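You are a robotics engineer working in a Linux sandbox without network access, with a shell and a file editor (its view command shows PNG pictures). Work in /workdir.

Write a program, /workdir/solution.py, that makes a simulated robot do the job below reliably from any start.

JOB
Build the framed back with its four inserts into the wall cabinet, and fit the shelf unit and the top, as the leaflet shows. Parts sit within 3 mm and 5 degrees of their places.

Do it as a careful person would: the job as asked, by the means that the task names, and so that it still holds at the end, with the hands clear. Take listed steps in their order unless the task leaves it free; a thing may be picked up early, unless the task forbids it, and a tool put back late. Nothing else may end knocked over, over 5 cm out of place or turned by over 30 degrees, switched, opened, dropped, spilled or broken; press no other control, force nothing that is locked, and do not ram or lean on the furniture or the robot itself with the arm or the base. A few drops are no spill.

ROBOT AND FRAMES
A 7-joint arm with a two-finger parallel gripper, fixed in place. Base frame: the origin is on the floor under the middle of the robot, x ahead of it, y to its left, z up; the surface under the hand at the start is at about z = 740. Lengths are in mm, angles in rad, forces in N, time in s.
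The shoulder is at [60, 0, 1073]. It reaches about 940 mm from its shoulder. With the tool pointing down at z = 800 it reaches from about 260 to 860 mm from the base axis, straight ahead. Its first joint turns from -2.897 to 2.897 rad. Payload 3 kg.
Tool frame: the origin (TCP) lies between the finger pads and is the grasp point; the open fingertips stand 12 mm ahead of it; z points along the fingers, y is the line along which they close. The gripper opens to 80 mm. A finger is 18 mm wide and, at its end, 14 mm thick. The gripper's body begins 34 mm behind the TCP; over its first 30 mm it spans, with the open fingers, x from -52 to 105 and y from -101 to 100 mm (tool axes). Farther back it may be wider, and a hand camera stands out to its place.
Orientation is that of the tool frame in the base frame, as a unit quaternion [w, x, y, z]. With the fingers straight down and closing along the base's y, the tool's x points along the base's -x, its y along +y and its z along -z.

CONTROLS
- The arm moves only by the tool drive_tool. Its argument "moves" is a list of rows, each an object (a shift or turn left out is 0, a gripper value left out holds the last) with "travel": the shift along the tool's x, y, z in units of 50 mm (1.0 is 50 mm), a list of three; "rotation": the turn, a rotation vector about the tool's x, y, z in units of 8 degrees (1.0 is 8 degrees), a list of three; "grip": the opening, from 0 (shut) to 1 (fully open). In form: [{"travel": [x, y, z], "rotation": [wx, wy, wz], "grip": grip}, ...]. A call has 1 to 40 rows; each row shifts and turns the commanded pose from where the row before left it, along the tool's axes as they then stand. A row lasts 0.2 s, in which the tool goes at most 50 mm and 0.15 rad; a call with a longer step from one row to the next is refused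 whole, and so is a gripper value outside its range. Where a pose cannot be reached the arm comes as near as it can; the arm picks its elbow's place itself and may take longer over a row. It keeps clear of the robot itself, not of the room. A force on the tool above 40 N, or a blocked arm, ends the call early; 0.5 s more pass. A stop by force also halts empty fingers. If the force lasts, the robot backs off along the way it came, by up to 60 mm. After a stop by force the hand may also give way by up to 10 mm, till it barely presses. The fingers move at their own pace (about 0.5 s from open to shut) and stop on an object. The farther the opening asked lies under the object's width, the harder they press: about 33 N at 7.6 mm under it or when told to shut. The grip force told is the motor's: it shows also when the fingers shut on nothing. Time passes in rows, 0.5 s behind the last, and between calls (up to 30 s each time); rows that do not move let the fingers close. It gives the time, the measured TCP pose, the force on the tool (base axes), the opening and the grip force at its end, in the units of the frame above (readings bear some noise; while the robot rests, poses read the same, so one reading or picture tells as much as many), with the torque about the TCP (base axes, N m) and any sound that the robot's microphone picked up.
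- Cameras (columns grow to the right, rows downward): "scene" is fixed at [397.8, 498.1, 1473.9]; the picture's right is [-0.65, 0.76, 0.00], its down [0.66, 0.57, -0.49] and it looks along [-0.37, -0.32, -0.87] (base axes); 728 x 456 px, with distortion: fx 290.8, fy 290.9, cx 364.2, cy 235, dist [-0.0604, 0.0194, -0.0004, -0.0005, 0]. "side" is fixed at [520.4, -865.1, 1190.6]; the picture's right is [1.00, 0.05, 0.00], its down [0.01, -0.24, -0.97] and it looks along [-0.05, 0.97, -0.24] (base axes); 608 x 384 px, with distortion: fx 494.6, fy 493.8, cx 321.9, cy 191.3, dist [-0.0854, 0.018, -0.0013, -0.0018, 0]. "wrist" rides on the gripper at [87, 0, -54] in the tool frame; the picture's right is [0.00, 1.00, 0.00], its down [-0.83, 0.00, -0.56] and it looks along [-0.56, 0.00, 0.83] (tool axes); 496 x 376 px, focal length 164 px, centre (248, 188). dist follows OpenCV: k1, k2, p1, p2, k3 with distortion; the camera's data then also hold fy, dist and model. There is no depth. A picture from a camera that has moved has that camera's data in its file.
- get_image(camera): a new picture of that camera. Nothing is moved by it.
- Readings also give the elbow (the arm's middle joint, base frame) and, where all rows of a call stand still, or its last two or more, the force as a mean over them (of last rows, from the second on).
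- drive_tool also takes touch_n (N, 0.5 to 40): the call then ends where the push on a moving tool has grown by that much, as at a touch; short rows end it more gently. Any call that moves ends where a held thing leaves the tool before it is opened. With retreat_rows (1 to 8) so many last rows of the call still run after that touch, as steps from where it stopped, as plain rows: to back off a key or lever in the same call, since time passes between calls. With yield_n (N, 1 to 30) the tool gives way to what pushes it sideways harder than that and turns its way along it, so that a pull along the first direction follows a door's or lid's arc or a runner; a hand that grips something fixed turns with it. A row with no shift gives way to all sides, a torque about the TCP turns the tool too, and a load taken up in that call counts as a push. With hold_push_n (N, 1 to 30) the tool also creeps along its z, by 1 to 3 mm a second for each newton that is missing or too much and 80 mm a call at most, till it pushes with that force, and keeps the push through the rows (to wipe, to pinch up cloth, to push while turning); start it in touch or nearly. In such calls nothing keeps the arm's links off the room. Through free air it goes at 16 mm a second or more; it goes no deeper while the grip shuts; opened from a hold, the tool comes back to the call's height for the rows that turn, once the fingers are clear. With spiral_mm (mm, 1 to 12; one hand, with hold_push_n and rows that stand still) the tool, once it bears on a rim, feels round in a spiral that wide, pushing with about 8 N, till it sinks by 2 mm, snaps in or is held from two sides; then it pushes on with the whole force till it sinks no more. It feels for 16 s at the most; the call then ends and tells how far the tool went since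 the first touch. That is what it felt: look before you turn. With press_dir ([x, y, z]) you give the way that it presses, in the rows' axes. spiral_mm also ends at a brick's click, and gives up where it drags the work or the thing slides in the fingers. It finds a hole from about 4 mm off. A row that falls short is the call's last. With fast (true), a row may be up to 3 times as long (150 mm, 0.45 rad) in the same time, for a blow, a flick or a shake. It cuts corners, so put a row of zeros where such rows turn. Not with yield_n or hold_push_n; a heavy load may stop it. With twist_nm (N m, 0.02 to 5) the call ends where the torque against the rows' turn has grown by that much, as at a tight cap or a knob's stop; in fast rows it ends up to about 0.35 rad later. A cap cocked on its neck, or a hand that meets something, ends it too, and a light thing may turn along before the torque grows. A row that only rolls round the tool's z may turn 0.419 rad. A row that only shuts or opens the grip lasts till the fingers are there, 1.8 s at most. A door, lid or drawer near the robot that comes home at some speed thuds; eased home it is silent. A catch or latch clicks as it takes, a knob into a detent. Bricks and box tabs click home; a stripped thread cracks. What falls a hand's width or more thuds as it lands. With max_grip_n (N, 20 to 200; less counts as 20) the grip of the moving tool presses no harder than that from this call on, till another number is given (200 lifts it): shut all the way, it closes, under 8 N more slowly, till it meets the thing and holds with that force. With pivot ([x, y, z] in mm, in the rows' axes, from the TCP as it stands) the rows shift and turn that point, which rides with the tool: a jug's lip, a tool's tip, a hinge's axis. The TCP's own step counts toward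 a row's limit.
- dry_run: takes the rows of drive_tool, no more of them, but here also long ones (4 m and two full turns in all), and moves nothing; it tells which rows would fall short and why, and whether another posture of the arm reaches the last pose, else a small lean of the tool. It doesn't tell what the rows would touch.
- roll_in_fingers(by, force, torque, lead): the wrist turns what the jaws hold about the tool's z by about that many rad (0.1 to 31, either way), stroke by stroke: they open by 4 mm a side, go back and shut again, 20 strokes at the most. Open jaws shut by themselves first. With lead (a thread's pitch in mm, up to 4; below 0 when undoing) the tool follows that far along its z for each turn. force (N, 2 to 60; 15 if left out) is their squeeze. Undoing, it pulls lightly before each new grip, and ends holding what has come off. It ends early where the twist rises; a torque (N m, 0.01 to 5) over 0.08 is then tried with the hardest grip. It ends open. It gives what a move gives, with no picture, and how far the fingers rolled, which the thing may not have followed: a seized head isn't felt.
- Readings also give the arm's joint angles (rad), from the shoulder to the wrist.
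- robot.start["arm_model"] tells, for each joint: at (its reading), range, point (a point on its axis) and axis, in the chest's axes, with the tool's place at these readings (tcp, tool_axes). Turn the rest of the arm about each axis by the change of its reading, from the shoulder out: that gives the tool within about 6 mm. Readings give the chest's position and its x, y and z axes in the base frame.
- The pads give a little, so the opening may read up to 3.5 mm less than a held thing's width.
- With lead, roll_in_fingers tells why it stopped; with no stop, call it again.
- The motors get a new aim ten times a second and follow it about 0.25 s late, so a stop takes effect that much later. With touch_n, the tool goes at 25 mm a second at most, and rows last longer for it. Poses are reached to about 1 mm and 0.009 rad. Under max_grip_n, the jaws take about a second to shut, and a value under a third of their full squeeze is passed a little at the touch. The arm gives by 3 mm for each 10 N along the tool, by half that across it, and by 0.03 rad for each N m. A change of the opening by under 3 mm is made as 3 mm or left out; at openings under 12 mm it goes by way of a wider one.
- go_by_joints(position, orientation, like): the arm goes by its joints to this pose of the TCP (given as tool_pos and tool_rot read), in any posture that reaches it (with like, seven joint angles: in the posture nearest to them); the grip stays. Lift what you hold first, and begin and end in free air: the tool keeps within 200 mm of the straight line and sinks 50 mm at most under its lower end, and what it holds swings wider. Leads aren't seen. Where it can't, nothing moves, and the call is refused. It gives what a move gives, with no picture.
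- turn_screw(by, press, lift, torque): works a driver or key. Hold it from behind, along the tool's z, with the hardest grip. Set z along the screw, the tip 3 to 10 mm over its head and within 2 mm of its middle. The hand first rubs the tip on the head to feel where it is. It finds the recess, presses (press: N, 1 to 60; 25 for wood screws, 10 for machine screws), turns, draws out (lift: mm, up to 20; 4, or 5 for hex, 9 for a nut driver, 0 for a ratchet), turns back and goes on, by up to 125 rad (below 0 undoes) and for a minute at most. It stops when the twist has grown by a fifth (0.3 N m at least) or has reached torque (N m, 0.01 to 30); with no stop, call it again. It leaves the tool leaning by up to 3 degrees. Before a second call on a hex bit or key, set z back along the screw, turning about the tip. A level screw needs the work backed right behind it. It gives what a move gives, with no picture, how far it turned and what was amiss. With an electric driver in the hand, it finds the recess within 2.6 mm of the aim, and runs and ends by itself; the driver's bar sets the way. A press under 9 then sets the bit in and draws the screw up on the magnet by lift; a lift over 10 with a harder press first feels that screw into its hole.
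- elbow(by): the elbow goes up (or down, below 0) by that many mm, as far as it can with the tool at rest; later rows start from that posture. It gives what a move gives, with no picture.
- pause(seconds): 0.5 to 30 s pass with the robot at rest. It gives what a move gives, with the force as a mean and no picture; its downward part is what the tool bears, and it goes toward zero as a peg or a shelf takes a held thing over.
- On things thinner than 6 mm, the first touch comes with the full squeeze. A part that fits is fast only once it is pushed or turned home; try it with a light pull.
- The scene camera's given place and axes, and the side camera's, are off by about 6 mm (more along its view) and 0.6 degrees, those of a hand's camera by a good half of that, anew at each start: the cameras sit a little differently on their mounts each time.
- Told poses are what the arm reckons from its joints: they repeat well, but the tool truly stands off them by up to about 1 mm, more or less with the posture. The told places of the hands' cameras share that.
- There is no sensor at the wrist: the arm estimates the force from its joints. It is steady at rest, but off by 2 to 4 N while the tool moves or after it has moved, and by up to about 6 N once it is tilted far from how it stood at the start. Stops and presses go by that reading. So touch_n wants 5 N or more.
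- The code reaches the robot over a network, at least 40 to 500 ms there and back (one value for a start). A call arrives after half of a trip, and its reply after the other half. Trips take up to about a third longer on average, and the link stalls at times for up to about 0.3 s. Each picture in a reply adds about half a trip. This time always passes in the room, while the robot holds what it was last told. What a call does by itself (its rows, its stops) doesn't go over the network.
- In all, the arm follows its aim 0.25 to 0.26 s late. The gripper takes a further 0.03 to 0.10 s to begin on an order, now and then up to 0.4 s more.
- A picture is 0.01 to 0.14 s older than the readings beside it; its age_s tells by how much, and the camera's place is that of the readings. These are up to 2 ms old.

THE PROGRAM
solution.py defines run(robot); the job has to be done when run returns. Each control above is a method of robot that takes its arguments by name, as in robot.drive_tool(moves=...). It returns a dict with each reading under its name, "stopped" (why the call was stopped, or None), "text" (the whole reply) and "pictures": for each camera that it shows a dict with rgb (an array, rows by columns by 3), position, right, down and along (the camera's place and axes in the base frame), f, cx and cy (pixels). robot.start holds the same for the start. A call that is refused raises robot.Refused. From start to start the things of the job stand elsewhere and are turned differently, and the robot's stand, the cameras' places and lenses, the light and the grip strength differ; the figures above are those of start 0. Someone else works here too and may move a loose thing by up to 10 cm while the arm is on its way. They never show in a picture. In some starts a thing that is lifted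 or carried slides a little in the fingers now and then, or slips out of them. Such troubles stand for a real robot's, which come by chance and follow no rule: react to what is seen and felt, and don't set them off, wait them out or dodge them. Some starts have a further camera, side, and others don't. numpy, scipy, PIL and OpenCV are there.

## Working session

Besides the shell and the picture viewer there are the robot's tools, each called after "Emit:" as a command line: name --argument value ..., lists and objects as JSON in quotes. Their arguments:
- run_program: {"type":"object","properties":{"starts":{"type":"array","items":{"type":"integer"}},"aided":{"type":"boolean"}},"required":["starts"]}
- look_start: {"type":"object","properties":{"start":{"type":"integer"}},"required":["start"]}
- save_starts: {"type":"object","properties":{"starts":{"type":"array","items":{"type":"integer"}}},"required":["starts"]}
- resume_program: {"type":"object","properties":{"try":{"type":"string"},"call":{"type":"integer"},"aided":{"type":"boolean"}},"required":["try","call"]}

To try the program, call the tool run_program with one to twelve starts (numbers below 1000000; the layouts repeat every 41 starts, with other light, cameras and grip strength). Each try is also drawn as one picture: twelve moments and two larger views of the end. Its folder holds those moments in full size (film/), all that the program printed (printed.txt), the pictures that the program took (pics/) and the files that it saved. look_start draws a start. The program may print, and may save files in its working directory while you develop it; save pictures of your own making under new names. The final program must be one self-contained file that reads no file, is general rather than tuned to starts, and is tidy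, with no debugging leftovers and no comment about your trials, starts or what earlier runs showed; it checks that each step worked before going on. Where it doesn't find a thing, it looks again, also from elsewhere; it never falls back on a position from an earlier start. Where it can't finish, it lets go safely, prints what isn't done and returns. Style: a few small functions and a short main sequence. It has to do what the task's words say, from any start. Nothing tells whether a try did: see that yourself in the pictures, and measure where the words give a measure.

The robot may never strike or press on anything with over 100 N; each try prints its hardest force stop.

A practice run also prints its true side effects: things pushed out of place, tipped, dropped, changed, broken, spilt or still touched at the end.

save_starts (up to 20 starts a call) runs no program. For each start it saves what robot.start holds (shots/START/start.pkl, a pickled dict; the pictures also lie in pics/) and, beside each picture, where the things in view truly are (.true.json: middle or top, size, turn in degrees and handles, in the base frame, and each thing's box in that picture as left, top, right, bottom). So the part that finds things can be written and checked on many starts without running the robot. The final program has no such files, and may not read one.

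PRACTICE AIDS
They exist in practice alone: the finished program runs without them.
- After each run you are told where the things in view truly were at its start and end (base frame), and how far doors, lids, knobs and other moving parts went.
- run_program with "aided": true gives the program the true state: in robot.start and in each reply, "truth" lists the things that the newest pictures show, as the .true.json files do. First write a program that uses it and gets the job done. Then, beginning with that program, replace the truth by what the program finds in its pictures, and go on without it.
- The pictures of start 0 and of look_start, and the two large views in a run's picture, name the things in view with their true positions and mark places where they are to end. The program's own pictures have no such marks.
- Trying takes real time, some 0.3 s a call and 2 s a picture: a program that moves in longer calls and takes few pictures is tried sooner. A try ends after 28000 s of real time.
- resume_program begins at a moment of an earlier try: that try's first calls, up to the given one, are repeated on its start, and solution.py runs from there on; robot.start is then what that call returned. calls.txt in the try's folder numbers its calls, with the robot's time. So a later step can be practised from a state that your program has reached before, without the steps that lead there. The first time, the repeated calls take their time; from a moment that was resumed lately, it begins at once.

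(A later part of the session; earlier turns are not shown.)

```bash
cd /workdir && cat runs/048_start488/log.txt | cut -c1-200 | sed -n '150,420p' | grep -v go_by | grep -v picture
```

```text
   fit bottom rail 0.82 [ 0.   -0.22 -0.13  0.02 -0.03  0.07] 0.85 [-0.   -0.31 -2.12  0.01  1.13  0.03]
   fit carcass 0.94 [-0.13  0.12  0.02 -0.   -0.    0.05] 0.94 [-0.12  0.11  0.03  0.   -0.    0.06]
  #121 drive t=279.5 p=[325.6, 472.9, 799.3] F=[0.1, 0.1, -1.5] T=[-0.03, 0.0, 0.13] w=11.7 
  #122 drive t=280.6 p=[325.5, 473.0, 787.9] F=[-0.5, -0.9, -0.7] T=[0.08, -0.16, 0.11] w=11.7 
   fit bottom rail 0.83 [-0.    0.07 -0.12  0.01 -0.04 -0.04] 0.83 [-0.    0.05 -0.85  0.    0.17 -0.05]
   fit carcass 0.93 [ 0.19 -0.   -0.05  0.   -0.   -0.01] 0.93 [ 0.2  -0.   -0.07  0.   -0.   -0.02]
  #125 drive t=283.4 p=[337.6, 470.4, 788.0] F=[0.0, -1.0, -1.2] T=[-0.04, -0.06, 0.05] w=11.7 
   at [ -2. -10.  15.   0.   0.   3.] [ -2.86 -10.11  14.77   0.15   0.21   2.78] 
  #126 drive t=284.6 p=[337.3, 466.5, 787.9] F=[0.5, 1.1, -2.6] T=[0.17, -0.08, 0.01] w=11.7 
   at [  1.5 -10.   15.    0.    0.    3. ] [ 0.99 -9.2  14.67  0.15  0.21  3.03] 
  #127 drive t=286.0 p=[346.6, 463.9, 788.0] F=[-0.5, -1.0, -0.1] T=[0.12, -0.09, -0.21] w=11.7 
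   at [ 1.5 -4.  15.   0.   0.   0. ] [ 1.53 -3.6  14.7  -0.1   0.26  0.03] 
  #128 drive t=287.2 p=[350.8, 464.0, 787.7] F=[-0.8, -0.4, -0.4] T=[0.1, -0.12, 0.0] w=11.7 
   at [ 0.5  0.5 15.   0.   0.   0. ] [ 0.49  0.56 14.4  -0.1   0.26  0.1 ] 
   fit bottom rail 0.79 [-0.   -0.1  -0.16  0.01 -0.04 -0.05] 0.80 [ 0.   -0.1  -0.8   0.01  0.32 -0.05]
   fit carcass 0.96 [ 0.   -1.24 -0.04 -0.   -0.    0.24] 0.96 [ 0.03 -1.26 -0.04  0.   -0.    0.28]
   end [-0.85  0.25 14.09 -0.12  0.33 -0.26] left 14.9
  #131 drive t=289.5 p=[350.2, 463.0, 787.1] F=[-1.1, -0.6, -1.5] T=[0.15, -0.15, -0.01] w=11.7 
   at [ 0.  0. 14.  0.  0.  0.] [ 0.17 -0.14 13.62 -0.11  0.31 -0.27] 
  #132 drive t=290.9 p=[350.3, 463.0, 775.2] F=[0.7, 0.0, -1.3] T=[0.27, 0.0, 0.06] w=11.7 
   at [0. 0. 2. 0. 0. 0.] [ 0.19  0.02  1.84 -0.18  0.22 -0.2 ] 
   fit bottom rail 0.83 [ 0.    0.08 -0.    0.   -0.    0.05] 0.83 [ 0.    0.08 -0.04  0.    0.03  0.05]
   fit carcass 0.97 [ 0.06 -0.25  0.27  0.   -0.    0.04] 0.97 [ 0.07 -0.26  0.28  0.   -0.    0.05]
   end [-0.06 -0.19  1.74 -0.05  0.24 -0.22] left 2.3
  #135 drive t=293.9 p=[350.7, 463.0, 772.7] F=[-1.4, 0.7, 1.3] T=[0.46, -0.32, 0.05] w=11.7 
   at [ 0.  0. -3.  0.  0.  0.] [-0.2   0.43 -1.05 -0.11  0.31 -0.09] 
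   fit bottom rail 0.80 [ 0.   -0.02  0.15  0.01  0.05 -0.04] 0.83 [-0.   -0.06 -0.17  0.    0.66 -0.09]
   fit carcass 0.97 [-0.01  0.06 -0.27  0.   -0.   -0.02] 0.97 [-0.01  0.06 -0.28  0.   -0.   -0.03]
   end [-0.06  0.62 -1.07 -0.04  0.56 -0.09] left 0.4
  #138 drive t=296.8 p=[350.8, 462.9, 772.6] F=[-0.1, -1.0, -0.6] T=[0.29, -0.16, -0.07] w=16.7 
  #139 drive t=298.2 p=[351.0, 462.9, 802.8] F=[0.1, 0.2, -1.0] T=[0.02, 0.2, -0.1] w=16.7 
  #140 drive t=299.2 p=[351.5, 462.9, 852.2] F=[-0.5, -0.4, -1.5] T=[0.19, 0.01, -0.01] w=16.7 
   travel 40 2 [100, 0]
  #141 drive t=300.9 p=[352.2, 463.2, 951.8] F=[-0.3, -0.9, -1.2] T=[0.0, 0.01, 0.0] w=16.7 
   seen 0.89 [ 0.08  0.36 -0.35 -0.04 -0.01  0.  ] [-0.11  0.32  0.08  0.01  0.   -0.01]
== state 146
STEP 1 stile
   hold stile 3.1 [  12.    0. -143.    0.  -12.    0.] [0. 0. 0. 0. 0. 0.]
  #147 drive t=309.2 p=[421.6, 370.2, 1010.6] F=[0.7, -2.5, -1.1] T=[0.23, 0.2, -0.15] w=16.7 
   travel 28 2 [0, 0]
   watch [('middle rail', 0.88), ('top rail', 0.98)]
   far fit 0.90 [-0.01 -0.    0.46 -0.02  0.04  0.09]
  #153 drive t=318.3 p=[420.3, 690.2, 928.7] F=[-1.6, -0.4, -1.4] T=[0.1, -0.14, 0.04] w=16.7 
   near fit 0.87 [-0.18  0.04  0.03  0.01  0.   -0.03]
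  #156 drive t=322.2 p=[420.1, 690.3, 888.7] F=[-0.1, -1.1, -0.7] T=[0.19, -0.13, 0.16] w=16.7 
  #157 drive t=323.2 p=[420.1, 690.4, 888.9] F=[0.0, -1.0, -0.6] T=[0.19, -0.11, 0.15] w=12.1 
   gripped 12.1 [-0.15  0.08  0.13  0.29 -0.02  0.16]
  #158 drive t=325.0 p=[419.9, 690.6, 919.2] F=[-0.2, -0.8, -1.2] T=[0.07, 0.04, -0.04] w=11.2 
  #159 drive t=326.1 p=[420.2, 690.9, 978.9] F=[-1.2, -0.6, -0.6] T=[0.3, -0.1, -0.01] w=11.2 
   travel 37 2 [0, 0]
  #163 drive t=330.3 p=[359.7, 503.7, 1123.7] F=[1.0, -0.1, -0.2] T=[0.02, 0.17, 0.05] w=11.2 
   held [ 0.    0.17  0.    0.2  -0.    0.01]
   slip [-12.    1.2] 0.56 0.42 +0.34
   held [ 0.   -0.27  0.   -0.22 -0.    0.06]
   fit carcass 0.85 [ 0.23 -0.13 -0.15  0.   -0.    0.01] 0.85 [ 0.3  -0.14 -0.19  0.   -0.    0.04]
  #166 drive t=350.5 p=[359.8, 503.5, 959.8] F=[-1.4, -3.5, 0.6] T=[0.28, -0.19, 0.04] w=10.8 
  #169 drive t=352.8 p=[359.3, 503.2, 947.8] F=[-0.4, -1.8, 0.1] T=[0.07, -0.14, 0.12] w=10.8 
   held [ 0.   -0.14 -0.    0.07  0.   -0.02]
   slip [-3.75  3.4 ] 0.68 0.40 +0.38
   held [ 0.   -0.12  0.   -0.25 -0.    0.03]
   fit carcass 0.87 [-0.52  1.13  0.82  0.   -0.   -0.03] 0.87 [-0.45  2.93  0.38  0.   -0.   -0.54]
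  #172 drive t=358.1 p=[360.0, 504.3, 944.2] F=[0.0, -4.4, 1.2] T=[0.2, -0.25, -0.03] w=10.8 
   at [ 3.  0. 18.  0.  0.  0.] [ 3.13  0.07 18.33 -0.2   0.01 -0.16] 
  #173 drive t=359.3 p=[359.3, 504.9, 941.1] F=[-0.6, -0.5, -1.2] T=[0.27, -0.21, 0.13] w=10.8 
   at [ 3.  0. 15.  0.  0.  0.] [ 3.14 -0.67 15.2  -0.16 -0.15 -0.  ] 
  #174 drive t=360.9 p=[359.8, 504.6, 938.2] F=[-0.1, -0.4, 0.8] T=[0.15, -0.02, 0.16] w=10.8 stopped in row 4: the force on the tool changed by as much a
   at [3. 0. 7. 0. 0. 0.] [ 3.32 -0.11 12.3  -0.16 -0.15 -0.  ] STOP
  #175 drive t=364.3 p=[360.0, 505.0, 938.2] F=[-0.1, -0.9, 3.4] T=[0.3, -0.12, -0.01] w=10.8 
  #176 drive t=365.4 p=[360.1, 505.1, 938.1] F=[-0.4, -1.0, 8.2] T=[0.2, 0.0, 0.05] w=10.8 
   at [3. 0. 7. 0. 0. 0.] [ 1.36  0.38 12.31 -0.04  0.36  0.05] 
   held [ 0.    0.85  0.    0.31  0.   -0.05]
   fit carcass 0.75 [ 0.1   1.02 -0.2   0.   -0.    0.04] 0.85 [-0.03  4.11 -0.7  -0.   -0.   -0.91]
   end [ 5.58 -1.5  12.73 -0.31  0.41  0.82] left 12.9
   RETRY
  #179 drive t=367.7 p=[359.5, 505.2, 940.3] F=[0.2, -1.0, -2.1] T=[0.23, 0.06, -0.01] w=10.8 
  #180 drive t=369.1 p=[360.4, 507.8, 944.6] F=[-0.7, -2.6, -2.3] T=[0.28, 0.0, 0.04] w=10.8 
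   at [ 3.   -0.9  19.86  0.    0.    0.  ] [ 4.5  -0.07 19.42  0.24 -0.04  0.08] 
  #181 drive t=370.3 p=[360.0, 509.1, 941.4] F=[-0.5, 0.3, -0.2] T=[-0.02, -0.03, 0.05] w=10.8 
   at [ 3.   -0.9  16.86  0.    0.    0.  ] [ 2.92 -0.8  16.26  0.23  0.11  0.18] 
  #182 drive t=371.9 p=[360.0, 509.0, 931.8] F=[-0.3, -0.3, -0.2] T=[0.04, -0.2, 0.15] w=10.8 
   at [ 3.  -0.9  7.   0.   0.   0. ] [ 3.02 -0.77  6.66  0.23  0.11  0.18] 
   held [ 0.   -0.48 -0.   -0.16 -0.   -0.03]
   fit carcass 0.80 [-0.18  1.03  0.35  0.   -0.    0.01] 0.90 [-0.61  2.71  0.28 -0.   -0.   -0.58]
   end [ 6.09 -0.26  6.37  0.4   0.06  0.65] left 6.4
  #185 drive t=374.7 p=[362.6, 515.1, 932.2] F=[-0.8, -3.9, -1.0] T=[0.22, -0.27, 0.25] w=10.8 
   at [-1.  0.  7.  0.  0.  0.] [-0.14  0.64  6.75  0.32 -0.05  0.15] 
  #186 drive t=376.1 p=[363.1, 515.6, 931.6] F=[-0.1, -0.6, -0.4] T=[0.12, -0.25, 0.18] w=10.8 stopped in row 4: the force on the tool changed by as much a
   at [-0.5  0.  -3.   0.   0.   0. ] [-1.04  1.21  6.17  0.4   0.05  0.21] STOP
  #187 drive t=379.5 p=[363.0, 516.4, 931.6] F=[-1.0, -0.5, 3.6] T=[0.24, -0.38, 0.1] w=10.8 
  #188 drive t=380.8 p=[362.8, 516.9, 931.5] F=[-0.4, -0.5, -0.7] T=[0.29, -0.27, 0.07] w=10.8 stopped in row 4: the force on the tool changed by as much a
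   at [-0.5  0.  -3.   0.   0.   0. ] [-3.49 -0.02  6.17  0.18  0.51  0.24] STOP
   held [-0.   -0.91  0.   -0.37 -0.   -0.03]
   fit carcass 0.47 [-0.04  0.98  0.5   0.   -0.    0.02] 0.88 [ 0.11  7.74  0.2  -0.   -0.   -1.3 ]
   end [ 7.8  -0.36  6.08  0.28  0.08  0.98] left 6.1
   RETRY
  #191 drive t=383.0 p=[362.4, 515.9, 939.1] F=[-1.5, 0.7, -1.4] T=[0.06, -0.29, -0.01] w=10.8 
  #192 drive t=384.6 p=[365.5, 521.7, 938.6] F=[-1.0, -3.9, -0.6] T=[0.26, -0.25, 0.1] w=10.8 
   at [-0.5  -0.9  13.13  0.    0.    0.  ] [ 2.16 -0.2  12.88 -0.07 -0.37 -0.11] 
  #193 drive t=385.8 p=[365.3, 523.1, 935.4] F=[-1.2, -1.0, 0.2] T=[0.18, -0.33, 0.19] w=10.8 
   at [-0.5  -0.9  10.13  0.    0.    0.  ] [ 0.87 -0.77  9.68 -0.07 -0.37 -0.11] 
  #194 drive t=387.3 p=[365.7, 523.4, 931.6] F=[-0.5, 0.2, -0.2] T=[0.13, -0.27, 0.08] w=10.8 stopped in row 4: the force on the tool changed by as much a
   at [-0.5 -0.9 -3.   0.   0.   0. ] [-0.23 -0.3   5.94  0.   -0.12  0.04] STOP
  #195 drive t=390.6 p=[365.7, 523.6, 931.7] F=[0.4, -0.9, 3.3] T=[0.14, -0.14, 0.1] w=10.8 
  #196 drive t=391.9 p=[366.1, 523.9, 931.8] F=[0.1, -0.2, 0.6] T=[-0.11, -0.15, 0.0] w=10.8 stopped in row 3: the force on the tool changed by as much a
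   at [-0.5 -0.9 -3.   0.   0.   0. ] [ 0.37 -0.68  6.05 -0.26 -0.55 -0.5 ] STOP
   held [ 0.   -1.18  0.   -0.42 -0.   -0.03]
   fit carcass 0.52 [-0.09  0.78  0.58  0.   -0.    0.06] 0.89 [-0.09  6.56  0.13 -0.   -0.   -1.17]
   end [ 8.31 -0.32  6.23  0.28 -0.49  0.59] left 6.4
   RETRY
  #199 drive t=394.1 p=[365.8, 524.0, 939.6] F=[-0.7, -0.9, -1.2] T=[0.11, -0.1, -0.2] w=10.8 
  #200 drive t=395.5 p=[368.7, 527.9, 939.0] F=[-1.8, -3.0, 1.6] T=[-0.03, -0.27, -0.01] w=10.8 
   at [-0.5   0.7  13.38  0.    0.    0.  ] [ 1.27  0.78 13.25 -0.01  0.08  0.08] 
  #201 drive t=396.7 p=[369.2, 530.0, 937.2] F=[-1.0, -3.3, 1.2] T=[0.1, -0.26, 0.14] w=10.8 
   at [-0.5   0.7  10.38  0.    0.    0.  ] [-1.14  0.84 11.47  0.05  0.17  0.07] 
  #202 drive t=398.3 p=[369.2, 530.1, 931.6] F=[-0.5, 0.1, 1.3] T=[-0.12, -0.05, 0.2] w=10.8 stopped in row 5: the force on the tool changed by as much a
   at [-0.5  0.7 -3.   0.   0.   0. ] [-0.98  0.62  5.85 -0.01  0.08  0.08] STOP
  #203 drive t=401.7 p=[369.3, 530.4, 931.5] F=[-0.5, 0.3, 3.4] T=[0.24, -0.08, 0.0] w=10.8 
  #204 drive t=403.1 p=[369.5, 530.6, 931.6] F=[-0.5, 0.3, -0.9] T=[0.3, -0.05, 0.01] w=10.8 stopped in row 4: the force on the tool changed by as much a
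   at [-0.5  0.7 -3.   0.   0.   0. ] [-1.8   0.96  5.87  0.05  0.17  0.07] STOP
   held [ 0.    0.05  0.    0.08 -0.   -0.04]
   fit carcass 0.45 [ 0.05  0.39  0.4   0.   -0.   -0.03] 0.88 [ 0.36  7.59 -0.17 -0.   -0.   -1.37]
   end [ 6.83 -0.2   6.03 -0.05  0.1   1.41] left 6.1
   RETRY
  #207 drive t=405.4 p=[368.9, 530.1, 939.0] F=[-0.5, -0.6, -1.0] T=[0.22, -0.09, -0.08] w=10.8 
  #208 drive t=406.8 p=[370.8, 535.5, 937.9] F=[-1.1, -2.3, 1.4] T=[-0.02, -0.28, -0.01] w=10.8 
   at [ 0.5  -0.3  13.06  0.    0.    0.  ] [ 1.94 -0.32 12.31 -0.09  0.04 -0.26] 
  #209 drive t=407.9 p=[371.2, 536.5, 935.9] F=[-1.3, -2.5, -0.1] T=[-0.03, -0.33, 0.0] w=10.8 
   at [ 0.5  -0.3  10.06  0.    0.    0.  ] [ 0.87 -0.25 10.31 -0.09  0.04 -0.26] 
  #210 drive t=409.6 p=[371.1, 537.2, 931.4] F=[0.0, 0.1, -0.5] T=[-0.14, -0.19, -0.04] w=10.8 stopped in row 5: the force on the tool changed by as much a
   at [ 0.5 -0.3 -3.   0.   0.   0. ] [ 0.26 -0.54  5.81 -0.07  0.03 -0.17] STOP
  #211 drive t=412.9 p=[371.4, 537.5, 931.3] F=[0.1, 0.4, 2.4] T=[0.13, -0.21, 0.02] w=10.8 
  #212 drive t=414.5 p=[371.7, 538.1, 931.4] F=[0.4, 0.6, -1.1] T=[0.05, -0.12, 0.07] w=10.8 stopped in row 4: the force on the tool changed by as much a
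   at [ 0.5 -0.3 -3.   0.   0.   0. ] [-2.23 -0.03  5.93  0.    0.55 -0.21] STOP
   held [ 0.   -0.46  0.   -0.13 -0.    0.01]
   fit carcass 0.53 [-0.17  0.73  0.48  0.   -0.    0.02] 0.79 [ 0.62  7.2  -0.07 -0.   -0.   -1.2 ]
   end [ 7.51 -1.24  6.21  0.06  0.16  1.44] left 6.3
   RETRY
  #215 drive t=416.7 p=[370.6, 537.3, 938.3] F=[0.6, 0.4, -0.9] T=[0.01, 0.03, 0.03] w=10.8 
! withdraw
  #216 drive t=420.3 p=[371.0, 539.0, 1149.1] F=[-1.1, 0.0, -2.8] T=[0.12, -0.08, -0.15] w=10.8 
   travel 40 2 [0, 0]
  #220 drive t=423.2 p=[374.1, 541.9, 1139.3] F=[0.8, -0.8, -1.3] T=[0.17, -0.02, 0.22] w=10.8 
   held [ 0.   -0.45  0.   -0.18 -0.    0.03]
   slip [0.25 0.  ] 0.69 0.35 +0.00
   held [-0.   -0.07 -0.   -0.04  0.    0.02]
   fit carcass 0.80 [ 0.1  -0.22  0.05  0.   -0.    0.03] 0.81 [ 0.2  -0.37  0.18  0.    0.    0.11]
  #223 drive t=443.0 p=[373.6, 541.3, 962.4] F=[-1.3, -3.5, 0.4] T=[0.0, -0.16, 0.14] w=10.8 
  #226 drive t=445.3 p=[373.1, 541.3, 951.4] F=[-1.5, -3.1, -0.5] T=[-0.04, -0.12, 0.14] w=10.8 
   held [ 0.    1.2   0.    0.39 -0.   -0.05]
   slip [0.25 2.4 ] 0.68 0.66 +0.05
   held [ 0.    0.07  0.    0.03 -0.   -0.04]
   fit carcass 0.86 [-0.21  1.16  0.15  0.   -0.    0.08] 0.92 [-0.39  3.19 -0.24 -0.   -0.   -0.63]
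  #229 drive t=450.9 p=[374.3, 544.9, 943.4] F=[-1.2, -2.2, 0.5] T=[-0.14, -0.16, 0.19] w=10.8 
   at [ 3.  0. 18.  0.  0.  0.] [ 3.04 -1.26 18.33 -0.23  0.05 -0.05] 
  #230 drive t=452.1 p=[375.8, 544.6, 939.2] F=[-0.3, 0.7, -0.3] T=[-0.16, -0.2, 0.16] w=10.8 
   at [ 3.  0. 15.  0.  0.  0.] [ 2.63 -0.01 14.15 -0.32  0.12 -0.04] 
  #231 drive t=453.7 p=[375.9, 544.7, 931.9] F=[0.0, -0.5, 0.9] T=[0.14, -0.1, 0.21] w=10.8 
   at [3. 0. 7. 0. 0. 0.] [ 2.43  0.49  6.85 -0.17  0.14 -0.06] 
   held [ 0.   -0.31 -0.   -0.05 -0.    0.02]
   fit carcass 0.80 [ 0.39  0.99  0.17  0.   -0.    0.07] 0.89 [ 0.33  3.85  0.06 -0.   -0.   -0.86]
   end [ 7.   -0.2   6.78 -0.14  0.1   0.85] left 6.8
  #234 drive t=456.7 p=[378.6, 551.1, 932.6] F=[0.1, -2.4, -0.5] T=[-0.12, -0.1, 0.21] w=10.8 
   at [-1.  0.  7.  0.  0.  0.] [ 0.35  0.17  7.45 -0.18 -0.02  0.25] 
  #235 drive t=458.0 p=[378.6, 551.8, 932.0] F=[0.2, 0.2, -0.5] T=[-0.04, -0.13, 0.24] w=10.8 stopped in row 3: the force on the tool changed by as much a
   at [-0.5  0.  -3.   0.   0.   0. ] [-0.57  0.13  6.87 -0.09  0.08  0.4 ] STOP
  #236 drive t=461.4 p=[378.6, 551.9, 932.0] F=[0.5, -0.7, 3.4] T=[-0.09, 0.07, 0.17] w=10.8 
  #237 drive t=462.8 p=[378.6, 551.8, 932.0] F=[0.4, -0.1, -1.0] T=[-0.04, 0.06, 0.17] w=10.8 stopped in row 4: the force on the tool changed by as much a
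   at [-0.5  0.  -3.   0.   0.   0. ] [-1.25  0.13  6.93 -0.14  0.32 -0.17] STOP
   held [-0.    0.13  0.    0.09 -0.    0.03]
   fit carcass 0.69 [ 0.41  2.44  0.42  0.   -0.    0.23] 0.89 [ 0.61  6.86  0.13 -0.   -0.   -1.07]
   end [ 6.33 -0.33  6.79 -0.18  0.28  0.93] left 6.9
   RETRY
  #240 drive t=465.0 p=[378.7, 551.9, 939.6] F=[0.8, -0.1, -1.1] T=[-0.11, -0.03, 0.1] w=10.8 
  #241 drive t=466.6 p=[381.9, 559.6, 938.9] F=[-1.4, -3.9, -1.7] T=[0.12, -0.27, 0.06] w=10.8 
   at [-1.5   0.4  13.88  0.    0.    0.  ] [ 0.04  0.66 13.53  0.03 -0.51 -0.1 ] 
  #242 drive t=467.8 p=[381.9, 560.7, 936.0] F=[-1.2, -1.9, -0.4] T=[-0.01, -0.28, -0.02] w=10.8 
   at [-1.5   0.4  10.88  0.    0.    0.  ] [-1.24  0.43 10.64  0.09 -0.42 -0.11] 
  #243 drive t=469.2 p=[382.1, 560.8, 932.2] F=[-0.6, -1.5, 0.2] T=[0.11, -0.11, 0.12] w=10.8 stopped in row 4: the force on the tool changed by as much a
   at [-1.5  0.4 -3.   0.   0.   0. ] [-1.41  0.58  6.84  0.09 -0.42 -0.11] STOP
  #244 drive t=472.6 p=[382.5, 561.0, 932.1] F=[0.0, -0.1, 3.4] T=[0.13, -0.11, 0.02] w=10.8 
  #245 drive t=474.2 p=[382.6, 561.1, 932.0] F=[-1.2, 0.2, -0.2] T=[0.03, -0.13, -0.05] w=10.8 stopped in row 5: the force on the tool changed by as much a
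   at [-1.5  0.4 -3.   0.   0.   0. ] [-3.73  1.05  6.79  0.14  0.26 -0.06] STOP
   held [ 0.    0.69  0.    0.26 -0.    0.  ]
   fit carcass 0.52 [-0.4   0.66  0.73  0.    0.   -0.  ] 0.87 [ 1.13  8.63  0.01 -0.   -0.   -1.14]
   end [ 5.53 -0.11  6.78 -0.16  0.27  1.06] left 6.9
   RETRY
  #248 drive t=476.4 p=[382.4, 560.6, 939.5] F=[0.0, 0.5, -0.5] T=[-0.02, 0.05, -0.18] w=10.8 
  #249 drive t=477.8 p=[383.0, 566.9, 939.6] F=[0.3, -3.4, -0.6] T=[0.0, 0.01, -0.05] w=10.8 
   at [-0.5  -1.5  13.87  0.    0.    0.  ] [ 1.52 -1.16 14.27  0.04 -0.26 -0.25] 
  #250 drive t=479.0 p=[383.6, 568.7, 937.9] F=[-1.7, -4.0, 3.3] T=[-0.02, -0.02, 0.04] w=10.8 
   at [-0.5  -1.5  10.87  0.    0.    0.  ] [-0.28 -1.7  12.56 -0.08 -0.3   0.02] 
  #251 drive t=480.2 p=[383.7, 569.5, 938.1] F=[-0.4, -1.1, -0.2] T=[0.02, -0.12, -0.06] w=10.8 stopped in row 3: the force on the tool changed by as much a
   at [-0.5 -1.5 -3.   0.   0.   0. ] [-0.88 -1.66 12.75  0.01 -0.36  0.01] STOP
  #252 drive t=483.6 p=[383.7, 569.8, 938.1] F=[-0.6, 0.1, 3.1] T=[0.18, -0.1, -0.05] w=10.8 
  #253 drive t=484.8 p=[383.5, 569.9, 938.0] F=[0.0, -0.6, 1.4] T=[-0.02, 0.04, -0.11] w=10.8 stopped in row 3: the force on the tool changed by as much a
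   at [-0.5 -1.5 -3.   0.   0.   0. ] [-2.13 -1.74 12.72  0.1  -0.02 -0.01] STOP
   held [ 0.    0.91  0.    0.38 -0.   -0.07]
   fit carcass 0.60 [-0.58  1.67  0.92  0.   -0.    0.1 ] 0.81 [ 0.7   6.67  0.25 -0.   -0.   -0.5 ]
   end [ 4.34 -1.81 12.48 -0.34  0.05  0.36] left 12.5
   RETRY
  #256 drive t=487.1 p=[383.8, 569.8, 945.5] F=[0.5, -0.1, -0.7] T=[0.19, 0.04, -0.32] w=10.8 
  #257 drive t=488.0 p=[385.1, 570.6, 945.4] F=[-0.4, -1.7, 0.0] T=[0.13, 0.13, -0.23] w=10.8 
   at [ 2.   -0.3  19.53  0.    0.    0.  ] [ 3.24 -0.87 19.88 -0.37  0.04  0.44] 
  #258 drive t=489.2 p=[386.4, 571.8, 941.9] F=[-1.4, -3.3, 0.0] T=[0.18, -0.01, -0.11] w=10.8 
   at [ 2.   -0.3  16.53  0.    0.    0.  ] [ 1.62 -0.15 16.38 -0.37  0.04  0.44] 
  #259 drive t=490.6 p=[386.4, 571.8, 937.0] F=[0.9, 0.5, -0.6] T=[0.05, -0.05, -0.06] w=10.8 
   at [ 2.   -0.3  10.87  0.    0.    0.  ] [ 1.51  0.27 11.49 -0.23  0.09  0.32] 
  #260 drive t=492.1 p=[386.0, 572.0, 931.7] F=[-1.1, -0.7, 0.0] T=[0.2, -0.23, 0.02] w=10.8 stopped in row 5: the force on the tool changed by as much a
   at [ 2.  -0.3 -3.   0.   0.   0. ] [ 1.48 -0.18  6.19 -0.23  0.09  0.32] STOP
  #261 drive t=495.5 p=[386.2, 572.0, 931.7] F=[-0.3, 0.2, 3.5] T=[0.01, -0.14, 0.01] w=10.8 
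  #262 drive t=497.1 p=[385.5, 572.4, 931.6] F=[-0.2, -0.2, -0.1] T=[0.16, -0.15, -0.03] w=10.8 stopped in row 5: the force on the tool changed by as much a
   at [ 2.  -0.3 -3.   0.   0.   0. ] [ 0.59  0.34  6.15  0.13  0.35 -0.25] STOP
   held [ 0.   -1.11  0.01 -0.44  0.    0.03]
   fit carcass 0.72 [ 0.49  0.44 -0.16 -0.   -0.    0.02] 0.87 [ 0.57  3.73 -0.47 -0.   -0.   -1.12]
   end [ 6.38 -0.52  6.62  0.37 -0.12  0.93] left 6.7
   RETRY
  #265 drive t=499.3 p=[385.7, 572.2, 939.5] F=[0.1, -0.2, -0.5] T=[0.03, -0.03, -0.09] w=10.8 
  #266 drive t=500.9 p=[391.0, 579.0, 938.9] F=[-0.7, -1.4, -1.3] T=[-0.11, -0.17, 0.05] w=10.8 
   at [-3.    0.   13.69  0.    0.    0.  ] [-0.12  0.91 13.69  0.06 -0.74  0.34] 
  #267 drive t=502.1 p=[391.4, 580.6, 935.7] F=[-0.8, -1.5, -0.4] T=[-0.15, -0.13, 0.23] w=10.8 
   at [-3.    0.   10.69  0.    0.    0.  ] [-1.72  0.63 10.49  0.07 -0.75  0.43] 
  #268 drive t=503.5 p=[391.3, 580.7, 931.7] F=[-0.7, 0.3, -0.6] T=[-0.05, -0.18, 0.27] w=10.8 stopped in row 4: the force on the tool changed by as much a
   at [-3.  0. -3.  0.  0.  0.] [-1.79  0.48  6.49  0.06 -0.74  0.34] STOP
  #269 drive t=506.9 p=[391.7, 580.8, 931.7] F=[-0.5, -0.7, 2.2] T=[0.14, -0.08, 0.09] w=10.8 
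  #270 drive t=508.5 p=[391.4, 581.1, 931.5] F=[-0.2, -0.1, -0.1] T=[0.01, -0.24, 0.01] w=10.8 stopped in row 5: the force on the tool changed by as much a
   at [-3.  0. -3.  0.  0.  0.] [-4.72  0.41  6.48  0.01  0.17 -0.33] STOP
   held [ 0.   -0.39  0.   -0.16  0.    0.01]
   fit carcass 0.43 [-0.2   0.23  1.    0.   -0.    0.01] 0.89 [ 1.65  9.72  0.15 -0.   -0.   -1.71]
   end [ 6.12 -0.64  6.33  0.08  0.18  1.4 ] left 6.4
   RETRY
  #273 drive t=510.7 p=[391.5, 580.8, 939.1] F=[1.1, -1.0, -1.7] T=[0.2, -0.11, 0.05] w=10.8 
! put back
  #274 drive t=514.1 p=[391.8, 580.8, 1148.8] F=[-0.2, -0.1, -1.5] T=[0.04, 0.02, -0.16] w=10.8 
  #275 drive t=514.9 p=[391.8, 580.8, 1148.5] F=[-0.1, -0.1, -1.4] T=[0.04, 0.02, -0.15] w=10.8 
  #276 drive t=523.5 p=[390.7, 582.4, 948.5] F=[-0.6, -0.6, -0.5] T=[-0.08, 0.06, 0.15] w=10.8 
```

```bash
cd /workdir && cat src/g_placing.py src/h_main.py
```

```text
# ---------------------------------------------------------------- fitting in

BACK = -46                          # the middle plane of the framed back, in the carcass's frame
FRAME = [(BOTTOM_RAIL, [pose(0, BACK, 7)]),
         (STILE, [pose(-132, BACK, 26, rz=180), pose(132, BACK, 26)])]
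FILLING = [(MUNTIN, [pose(0, BACK, 26)]),
           (INSERT, [pose(-65.5, BACK, 31), pose(65.5, BACK, 31)]),
           (MID_RAIL, [pose(0, BACK, 95)]),
           (SHELF, [pose(67, 6.2, 10)]),
           (MUNTIN, [pose(0, BACK, 112)]),
           (INSERT, [pose(-65.5, BACK, 117), pose(65.5, BACK, 117)]),
           (TOP_RAIL, [pose(0, BACK, 181)]),
           (TOP, [pose(0, 0, 205)])]
STAYED, PUSHED = (0.6, 0.6, 0.4, 0.01, 0.01, 0.15), (3, 3, 0.6, 0.01, 0.01, 1)      # how far off the carcass may be
NUDGES = ((0, 0), (0, -0.9), (0, 0.7), (1, -0.3)), ((0, 0), (-1, 0.4), (0, -1.5), (2.5, -0.3), (-2.5, 0))


def refit(thing, view, scene, tight, loose, frame=None, margin=0.04):
    """Fit a thing that has probably stayed put; the loose fit counts only where it is better by a margin."""
    moved, others = Thing(thing.shape, thing.pose), without(thing, scene)
    before = thing.pose  # dev
    score, moved_score = fit(thing, [view], others, tight, frame), fit(moved, [view], others, loose, frame)
    F = pose(*thing.middle) if frame is None else frame  # dev
    print("   fit %s %.2f" % (thing.name, score), offset(F, thing.pose @ inv(before) @ F), "%.2f" % moved_score, offset(F, moved.pose @ inv(before) @ F))
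    if moved_score > score + margin:
        thing.pose = moved.pose
    return max(score, moved_score)


def edge_on(load):
    """Whether a load is held by its faces, so that the camera lies in its plane."""
    return abs(load.place[1, 1]) > 0.9


def track_load(load, view, scene):
    """Bring the load's place in the hand up to date."""
    pads = load.pose @ pose(*inv(load.place)[:3, 3])
    if load.shape in FLAT and edge_on(load):
        before = load.place  # dev
        fit(load, [view], scene, (0.01, 0.5, 0.01, 0.3, 0.01, 0.3), pads)
        print("   held", offset(before, load.place))
    elif load.shape in RAILS and edge_on(load):
        margin = 0.12 if gap(load, scene[0]) < 5 else 0.04        # the grooves' edges look like the rail's own
        refit(load, view, scene, (0.01, 0.5, 0.2, 0.3, 0.1, 0.3), (0.01, 0.5, 5, 0.3, 2.5, 0.3), pads, margin)
    else:
        refit(load, view, scene, (0.7, 0.7, 0.7, 0.7, 0.7, 0.3), (1.5, 1.5, 5, 3, 3, 0.5), pose(*pads[:3, 3]))


def observe(arm, seat, scene, *earlier, slide=0, pivot=0, proof=0.12):
    """Take a picture and update the load and what its seat is in; a flat load may have slid or pivoted by so much."""
    view, base, screens = arm.look(), seat.carrier, scene + [arm.load]
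    if pivot and arm.load.shape in FLAT and edge_on(arm.load):
        track_load(arm.load, view, scene)
        arm.load.place = slipped(arm.load, [*earlier, view], scene, slide, pivot, proof)
    track_load(arm.load, view, scene)
    view.as_expected = True
    if base and not in_cabinet(seat):
        fit(base, [view], screens, STAYED, carried=riders(base, scene))
    elif base and seat.shape is not TOP and in_sight(base, [view], screens):
        view.as_expected = refit(base, view, screens, STAYED, PUSHED) > 0.35
    return view


def glimpsed(carcass, view, scene):
    """Whether a view past the held top shows the carcass by the parts in it. It is too poor to tell a slight shift."""
    known = carcass.pose
    there = fit(carcass, [view], scene, (1.2, 1.2, 0.6, 0.01, 0.01, 0.3), carried=riders(carcass, scene)) > 0.42
    print("   glimpse", there, offset(known, carcass.pose))
    if not there or norm(offset(known, carcass.pose)[:2]) < 2.5:
        carcass.pose = known
    return there


def origin(seat):
    """The frame at a seat that has the axes of what the seat is in."""
    return (seat.carrier.pose if seat.carrier else np.eye(4)) @ pose(*seat.place[:3, 3])


def misplaced(part, seat):
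    """How far a part is off a seat."""
    return offset(origin(seat), part.pose @ inv(seat.pose) @ origin(seat))


def at(z, x=0, y=0, rx=0, ry=0, rz=0):
    """A point on the way in, as an offset from the seat."""
    return np.array([x, y, z, rx, ry, rz], float)


def gate(height, to, x=0, y=0):
    """A leg past a narrow place at a height, with two halts before it for the arm to settle."""
    return [at(z, x, y) for z in (height + 7, height + 4, to)]


def legs(seat):
    """The way into a seat, as lists of points; the first leg only leads to the start."""
    shape, out, stiles = seat.shape, np.sign(seat.place[0, 3]), 181 - seat.place[2, 3]
    if not in_cabinet(seat):
        return [[at(26)], gate(11, -3)]
    if shape in (BOTTOM_RAIL, TOP_RAIL):    # in from behind, one end first
        return [[at(15, -2, -22, rz=3)], [at(15, -2, -10, rz=3), at(15, 1.5, -10, rz=3), at(15, 1.5, -4), at(15, 0.5, 0.5)],
                [at(14), at(2 + 4 * (shape is TOP_RAIL))], [at(-3)]]
    if shape is STILE:                      # into the groove, then along it to the mortise
        return [[at(26, -3 * out)], gate(11, 7, -3 * out), [at(7, out), at(-3, out / 2)]]
    if shape is MID_RAIL:
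        return [[at(106, -2.5, -4.7, -30, 3)], [at(55)], gate(11, -3)]
    if shape is INSERT and stiles > 100:    # into the stile's groove, then outward past the muntin's tenon
        return [[at(167, -2 * out)], gate(150, 145, -2 * out), [at(90, out)] + gate(75, 70, out), [at(59, out)], gate(6, -3)]
    if shape is INSERT:
        return [[at(92, out / 2)], gate(75, 70, out / 2), [at(59, out / 2)], gate(6, -3)]
    if shape is SHELF:
        return [[at(24, -4)], gate(4, -3)]
    return [[at(26)], gate(11 if shape is MUNTIN else 8, -3)]


def waypoint(seat, point):
    """A part's pose at a point of its way in. The back can tip backward, so its parts keep a little to the front."""
    return origin(seat) @ pose(*point + at(0, y=0.15 * (seat.place[1, 3] == BACK))) @ inv(origin(seat)) @ seat.pose


def height_left(load, seat):
    """How far the highest point of the load's lower side is above its seat."""
    corners = list(itertools.product(*np.c_[load.shape.low, load.shape.high]))
    now, seated = (apply(inv(origin(seat)) @ thing.pose, corners)[:, 2] for thing in (load, seat))
    return (now - seated)[seated < seated.min() + 1].max()


def jiggle(arm, seat):
    """Work the load to and fro under a light push."""
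    shifts = [(0, 0), (0, -1.4), (1.8, -0.5), (0, 1), (-1.8, -0.5), (0, -1.4), (0, 0.8), (0, 0)]
    arm.slide(*[pose(*origin(seat)[:3, :3] @ (x, y, -2)) @ arm.aim for x, y in shifts], step=1.5)


def follow(arm, leg, nudge, seat):
    """Take the load along a leg of its way in, up to where it meets something; returns how far it falls short."""
    for point in leg:
        for attempt in range(2):
            stopped = steer(arm, waypoint(seat, point + nudge), touch_n=8)
            height = misplaced(arm.load, seat)[2]
            print("   at", point + nudge, misplaced(arm.load, seat), "STOP" if stopped else "")
            if not stopped or height < point[2] + 2:
                break
            if height < 1.3 or height > 13 or attempt:
                return height - leg[-1][2]
            jiggle(arm, seat)
    return height - leg[-1][2]


def get_through(arm, leg, nudges, seat, scene):
    """Follow a leg to its end; where the load is held up, back off and try a little to the side."""
    goal = leg[-1][2]
    narrow = goal > 0 and seat.shape in FLAT
    for nudge in nudges:
        short = follow(arm, leg, at(0, *nudge), seat)
        shaken = seat.shape is INSERT and (narrow and short > 0.7 or not in_cabinet(seat))
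        observe(arm, seat, scene, slide=0.5, pivot=7 * shaken, proof=0.07)
        left = max(height_left(arm.load, seat), goal + 1)
        print("   end", misplaced(arm.load, seat), "left %.1f" % height_left(arm.load, seat))
        if left < max(0, goal) + 2.3 and not (narrow and short > 1.05):
            return True
        print("   RETRY")
        arm.slide(raised(arm.aim, 8))
        ahead = [point for point in leg if point[2] < left]
        leg = gate(left, 0, *ahead[0][:2])[:2] + ahead
    return False


def thread(arm, seat, scene):
    """Work the middle rail between the stiles: one end first, and leaning so that its tenons' corners find the grooves."""
    for y in (0, -1.2, 0.8, -2.4):
        for z, x, tilt in ((106, -2.5, 3), (90.3, -2.5, 3), (90.3, 1.3, 3), (84.3, 1.3, 0), (75, 0.3, 0)):
            steer(arm, waypoint(seat, at(z, x, y - 4.7, -30, tilt)), touch_n=6)
        landed = misplaced(arm.load, seat)[2]
        for point in (at(-0.3, 0, -3.2, -30), at(-1.5, 0, -2, -30), at(-6.5, 0, 0.6), at(-8.5, 0, 0.2)):
            steer(arm, waypoint(seat, point + at(landed, 0, y)), touch_n=12)
        observe(arm, seat, scene)
        print("   thread %.1f" % landed, misplaced(arm.load, seat), "left %.1f" % height_left(arm.load, seat))
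        if height_left(arm.load, seat) < 76.5:
            return True
        print("   RETRY")
        arm.slide(raised(arm.aim, 25), step=8)
    return False


def approach(arm, seat, start, scene, shaken):
    """Bring the load to the start of its way in, measuring it and the carcass as it comes down.

    A load that has been held up has probably pivoted in the fingers. The top would hide the carcass, so it comes down before it.
    """
    height = max(40, 240 - seat.place[2, 3] - start[2]) if in_cabinet(seat) else 25
    for _ in range(3):
        grasp = inv(arm.load.place)
        joints = descent(seat.pose @ grasp, height + 20, arm, scene, waypoint(seat, start) @ grasp)
        aside = solve(pose(*130 * scene[0].pose[:3, 1]) @ link_poses(joints)[-1], joints)
        peeking = seat.shape is TOP and in_cabinet(seat) and aside is not None
        travel(arm, aside if peeking else joints, scene)
        view = arm.look()
        arm.slide(raised(arm.aim, -20))
        view = observe(arm, seat, scene, view, slide=26, pivot=30 if shaken else 12, proof=-1 if shaken else 0.12)
        if glimpsed(scene[0], view, scene + [arm.load]) if peeking else view.as_expected:
            arm.lag[:] = 0
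            arm.slide(*[waypoint(seat, start + at(z)) @ inv(arm.load.place) for z in (height, 12)], step=25, touch_n=10)
            view = arm.look() if seat.shape in FLAT else view
            arm.slide(raised(arm.aim, -12), touch_n=10)
            return observe(arm, seat, scene, view, slide=14, pivot=5)
        find_again(arm, scene[0], scene)
    raise Trouble("the carcass is not seen from above")


def insert(arm, seat, scene, shaken=False):
    """Take the load into its seat, or else draw it out, measure it anew and try once more; returns whether it is in."""
    (start,), *way = legs(seat)
    for again, nudges in enumerate(NUDGES):
        if again:
            print("! withdraw")
            arm.slide(raised(arm.aim, max(0, BENCH + (250 if in_cabinet(seat) else 60) - arm.load.pose[2, 3])), step=15)
        approach(arm, seat, start, scene, shaken or again)
        threaded = seat.shape is not MID_RAIL or not in_cabinet(seat) or thread(arm, seat, scene)
        if threaded and all(get_through(arm, leg, nudges, seat, scene) for leg in way):
            return True
    return False


def redness(part, view, scene):
    """How red most of a flat part's face is, as far as a view shows it."""
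    x, z = np.meshgrid(*[np.linspace(-0.6, 0.6, 8)] * 2)
    y = np.full_like(x, 1.1 * np.sign(apply(inv(part.pose), view.camera[:3, 3])[1]))
    grid = apply(part.pose, part.shape.middle + np.dstack([x, y, z]) * (part.shape.high - part.shape.middle))
    level, weight = view.brightness(grid, red=True)
    seen = (weight.ravel() > 0) & view.unhidden(grid.reshape(-1, 3), scene)
    return np.percentile(level.ravel()[seen], 20) if seen.any() else np.nan


def inspect(arm, part, scene):
    """Look at the cabinet from before or behind, from up to four places; returns whether a part is seen in its seat."""
    carcass, choices = scene[0], []
    for heading, pitch in itertools.product((-90, -60, -120, 90, 60, 120)[:3 if part.shape is SHELF else 6], (-30, -10)):
        tool = carcass.pose @ pose(part.place[0, 3] / 2, BACK, 270, rz=heading) @ pose(x=-90, ry=pitch) @ DOWN
        cost, joints = reach(tool, 0, arm.opening, scene)
        if joints is not None:
            choices.append((cost + (pitch + 30) / 5 + abs(abs(heading) - 90) / 15 + abs(joints - arm.joints).max(), joints))
    for _, joints in sorted(choices, key=lambda choice: choice[0])[:4]:
        with contextlib.suppress(Unreachable):
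            travel(arm, joints, scene)
            view, known = arm.look(), carcass.pose
            fit(carcass, [view], scene, (3, 3, 1, 0.01, 0.01, 0.7))
            twin = Thing(part.shape, part.pose)
            score = fit(twin, [view], without(part, scene), (0.6, 0.6, 0.6, 0.3, 0.3, 0.2))
            print("   seen %.2f" % score, misplaced(twin, part), offset(known, carcass.pose))
            there = score > 0.33
            if part.shape is INSERT:
                there = redness(part, view, scene) > redness(first(STILE, scene), view, scene) + 0.15
            miss, carcass.pose = norm(twin.middle - part.middle), known
            if there and miss < 3:
                return True
    return False


def put_back(arm, scene):
    """Come down with the load to where it was taken from, or near there, and let go."""
    arm.slide(raised(arm.aim, max(0, BENCH + 250 - arm.load.pose[2, 3])), step=15)
    home = arm.home
    for seat in itertools.chain([home], () if home.carrier else spots(home, LIES[lie(home.pose)], scene)):
        if reach(seat.pose @ inv(arm.load.place), 90, arm.opening, scene)[1] is not None:
            if not insert(arm, seat, scene, shaken=True):
                arm.slide(raised(arm.aim, -20), step=5, touch_n=8)
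            return release(arm, seat, scene)
    raise Trouble(f"there is no place to put the {arm.load.name} down")


def remeasure(arm, tool, scene):
    """Measure the carcass with an empty hand, from above a pose of the tool."""
    travel(arm, descent(tool, BENCH + 290 - tool[2, 3], arm, scene), scene)
    refit(scene[0], arm.look(), scene, STAYED, PUSHED)


def recover(arm, scene):
    """Find the part that has slipped out of the fingers: at its old place or under the hand."""
    part, arm.load = arm.load, None
    print("! dropped", part.name, "at", part.middle, "home", arm.home.middle)
    if norm((part.middle - arm.home.middle)[:2]) < 60:
        part.place, part.carrier = arm.home.place, arm.home.carrier
    else:
        part.place, part.carrier = raised(part.pose, BENCH - part.middle[2]), None       # sunk, as a mere guess
    scene.append(part)
    arm.slide(raised(arm.pose, 60))
    find_again(arm, part, scene)


def deliver(arm, seat, scene):
    """Leave the load in a seat and return True, or else put it back."""
    with contextlib.suppress(Unreachable):
        if insert(arm, seat, scene):
            release(arm, seat, scene)
            return True
    print("! put back")
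    tool = arm.aim
    put_back(arm, scene)
    if in_cabinet(seat):
        remeasure(arm, tool, scene)
    return False


def install(arm, shape, seats, scene):
    """Put a part of a shape into one of the seats. A fallen one is stood up first; one that does not go in is taken anew."""
    for _ in range(7):
        try:
            seat = fetch(arm, shape, seats, scene)
            part = arm.load
            if deliver(arm, seat, scene) and in_cabinet(seat):
                if inspect(arm, part, scene):
                    return
                raise Trouble(f"the {part.name} is not seen in its place")
            print("! stood up", part.name, lie(part.pose))
        except Dropped:
            recover(arm, scene)
    raise Trouble(f"the {NAMES[shape]} does not go in")


# ---------------------------------------------------------------- the job

def open_seats(shape, places, scene):
    return vacant([Thing(shape, place, scene[0]) for place in places], scene)


def make_room(arm, steps, scene):
    """Shift in good time the parts that the hand could not get at later."""
    later = list(scene)
    for seat in [seat for shape, places in steps for seat in open_seats(shape, places, scene)]:
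        for _ in range(3):
            part, hold = choose_part(seat.shape, [seat], later)
            plan = not hold and not part.carrier and choose_shift(part, [seat], scene, later)
            try:
                if not plan or shift(arm, plan, scene):
                    break
            except Dropped:
                recover(arm, scene)
        later = without(part, later) + [seat]


def build(arm, steps, scene):
    for shape, places in steps:
        while seats := open_seats(shape, places, scene):
            install(arm, shape, seats, scene)


def give_up(arm, scene, trouble):
    """Put down what the hand holds, lift the hand clear and tell what is left to do."""
    with contextlib.suppress(Trouble, arm.robot.Refused):
        if arm.load:
            put_back(arm, scene)
    with contextlib.suppress(Trouble, arm.robot.Refused):
        if arm.load:
            arm.slide(raised(arm.aim, BENCH - arm.load.middle[2]), step=5, touch_n=6)
            release(arm, Thing(arm.load.shape, arm.load.pose), scene)
        arm.slide(raised(arm.pose, 60), step=15)
    left = [NAMES[shape] for shape, places in FRAME + FILLING for _ in (open_seats(shape, places, scene) if scene else places)]
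    print(f"Not done, as {trouble}. Still to fit: {', '.join(left) or 'nothing'}.")


def run(robot):
    arm, scene = Arm(robot), []
    try:
        survey(arm, scene)
        build(arm, FRAME, scene)
        make_room(arm, FILLING, scene)
        build(arm, FILLING, scene)
    except (Trouble, robot.Refused) as trouble:
        give_up(arm, scene, trouble)
```

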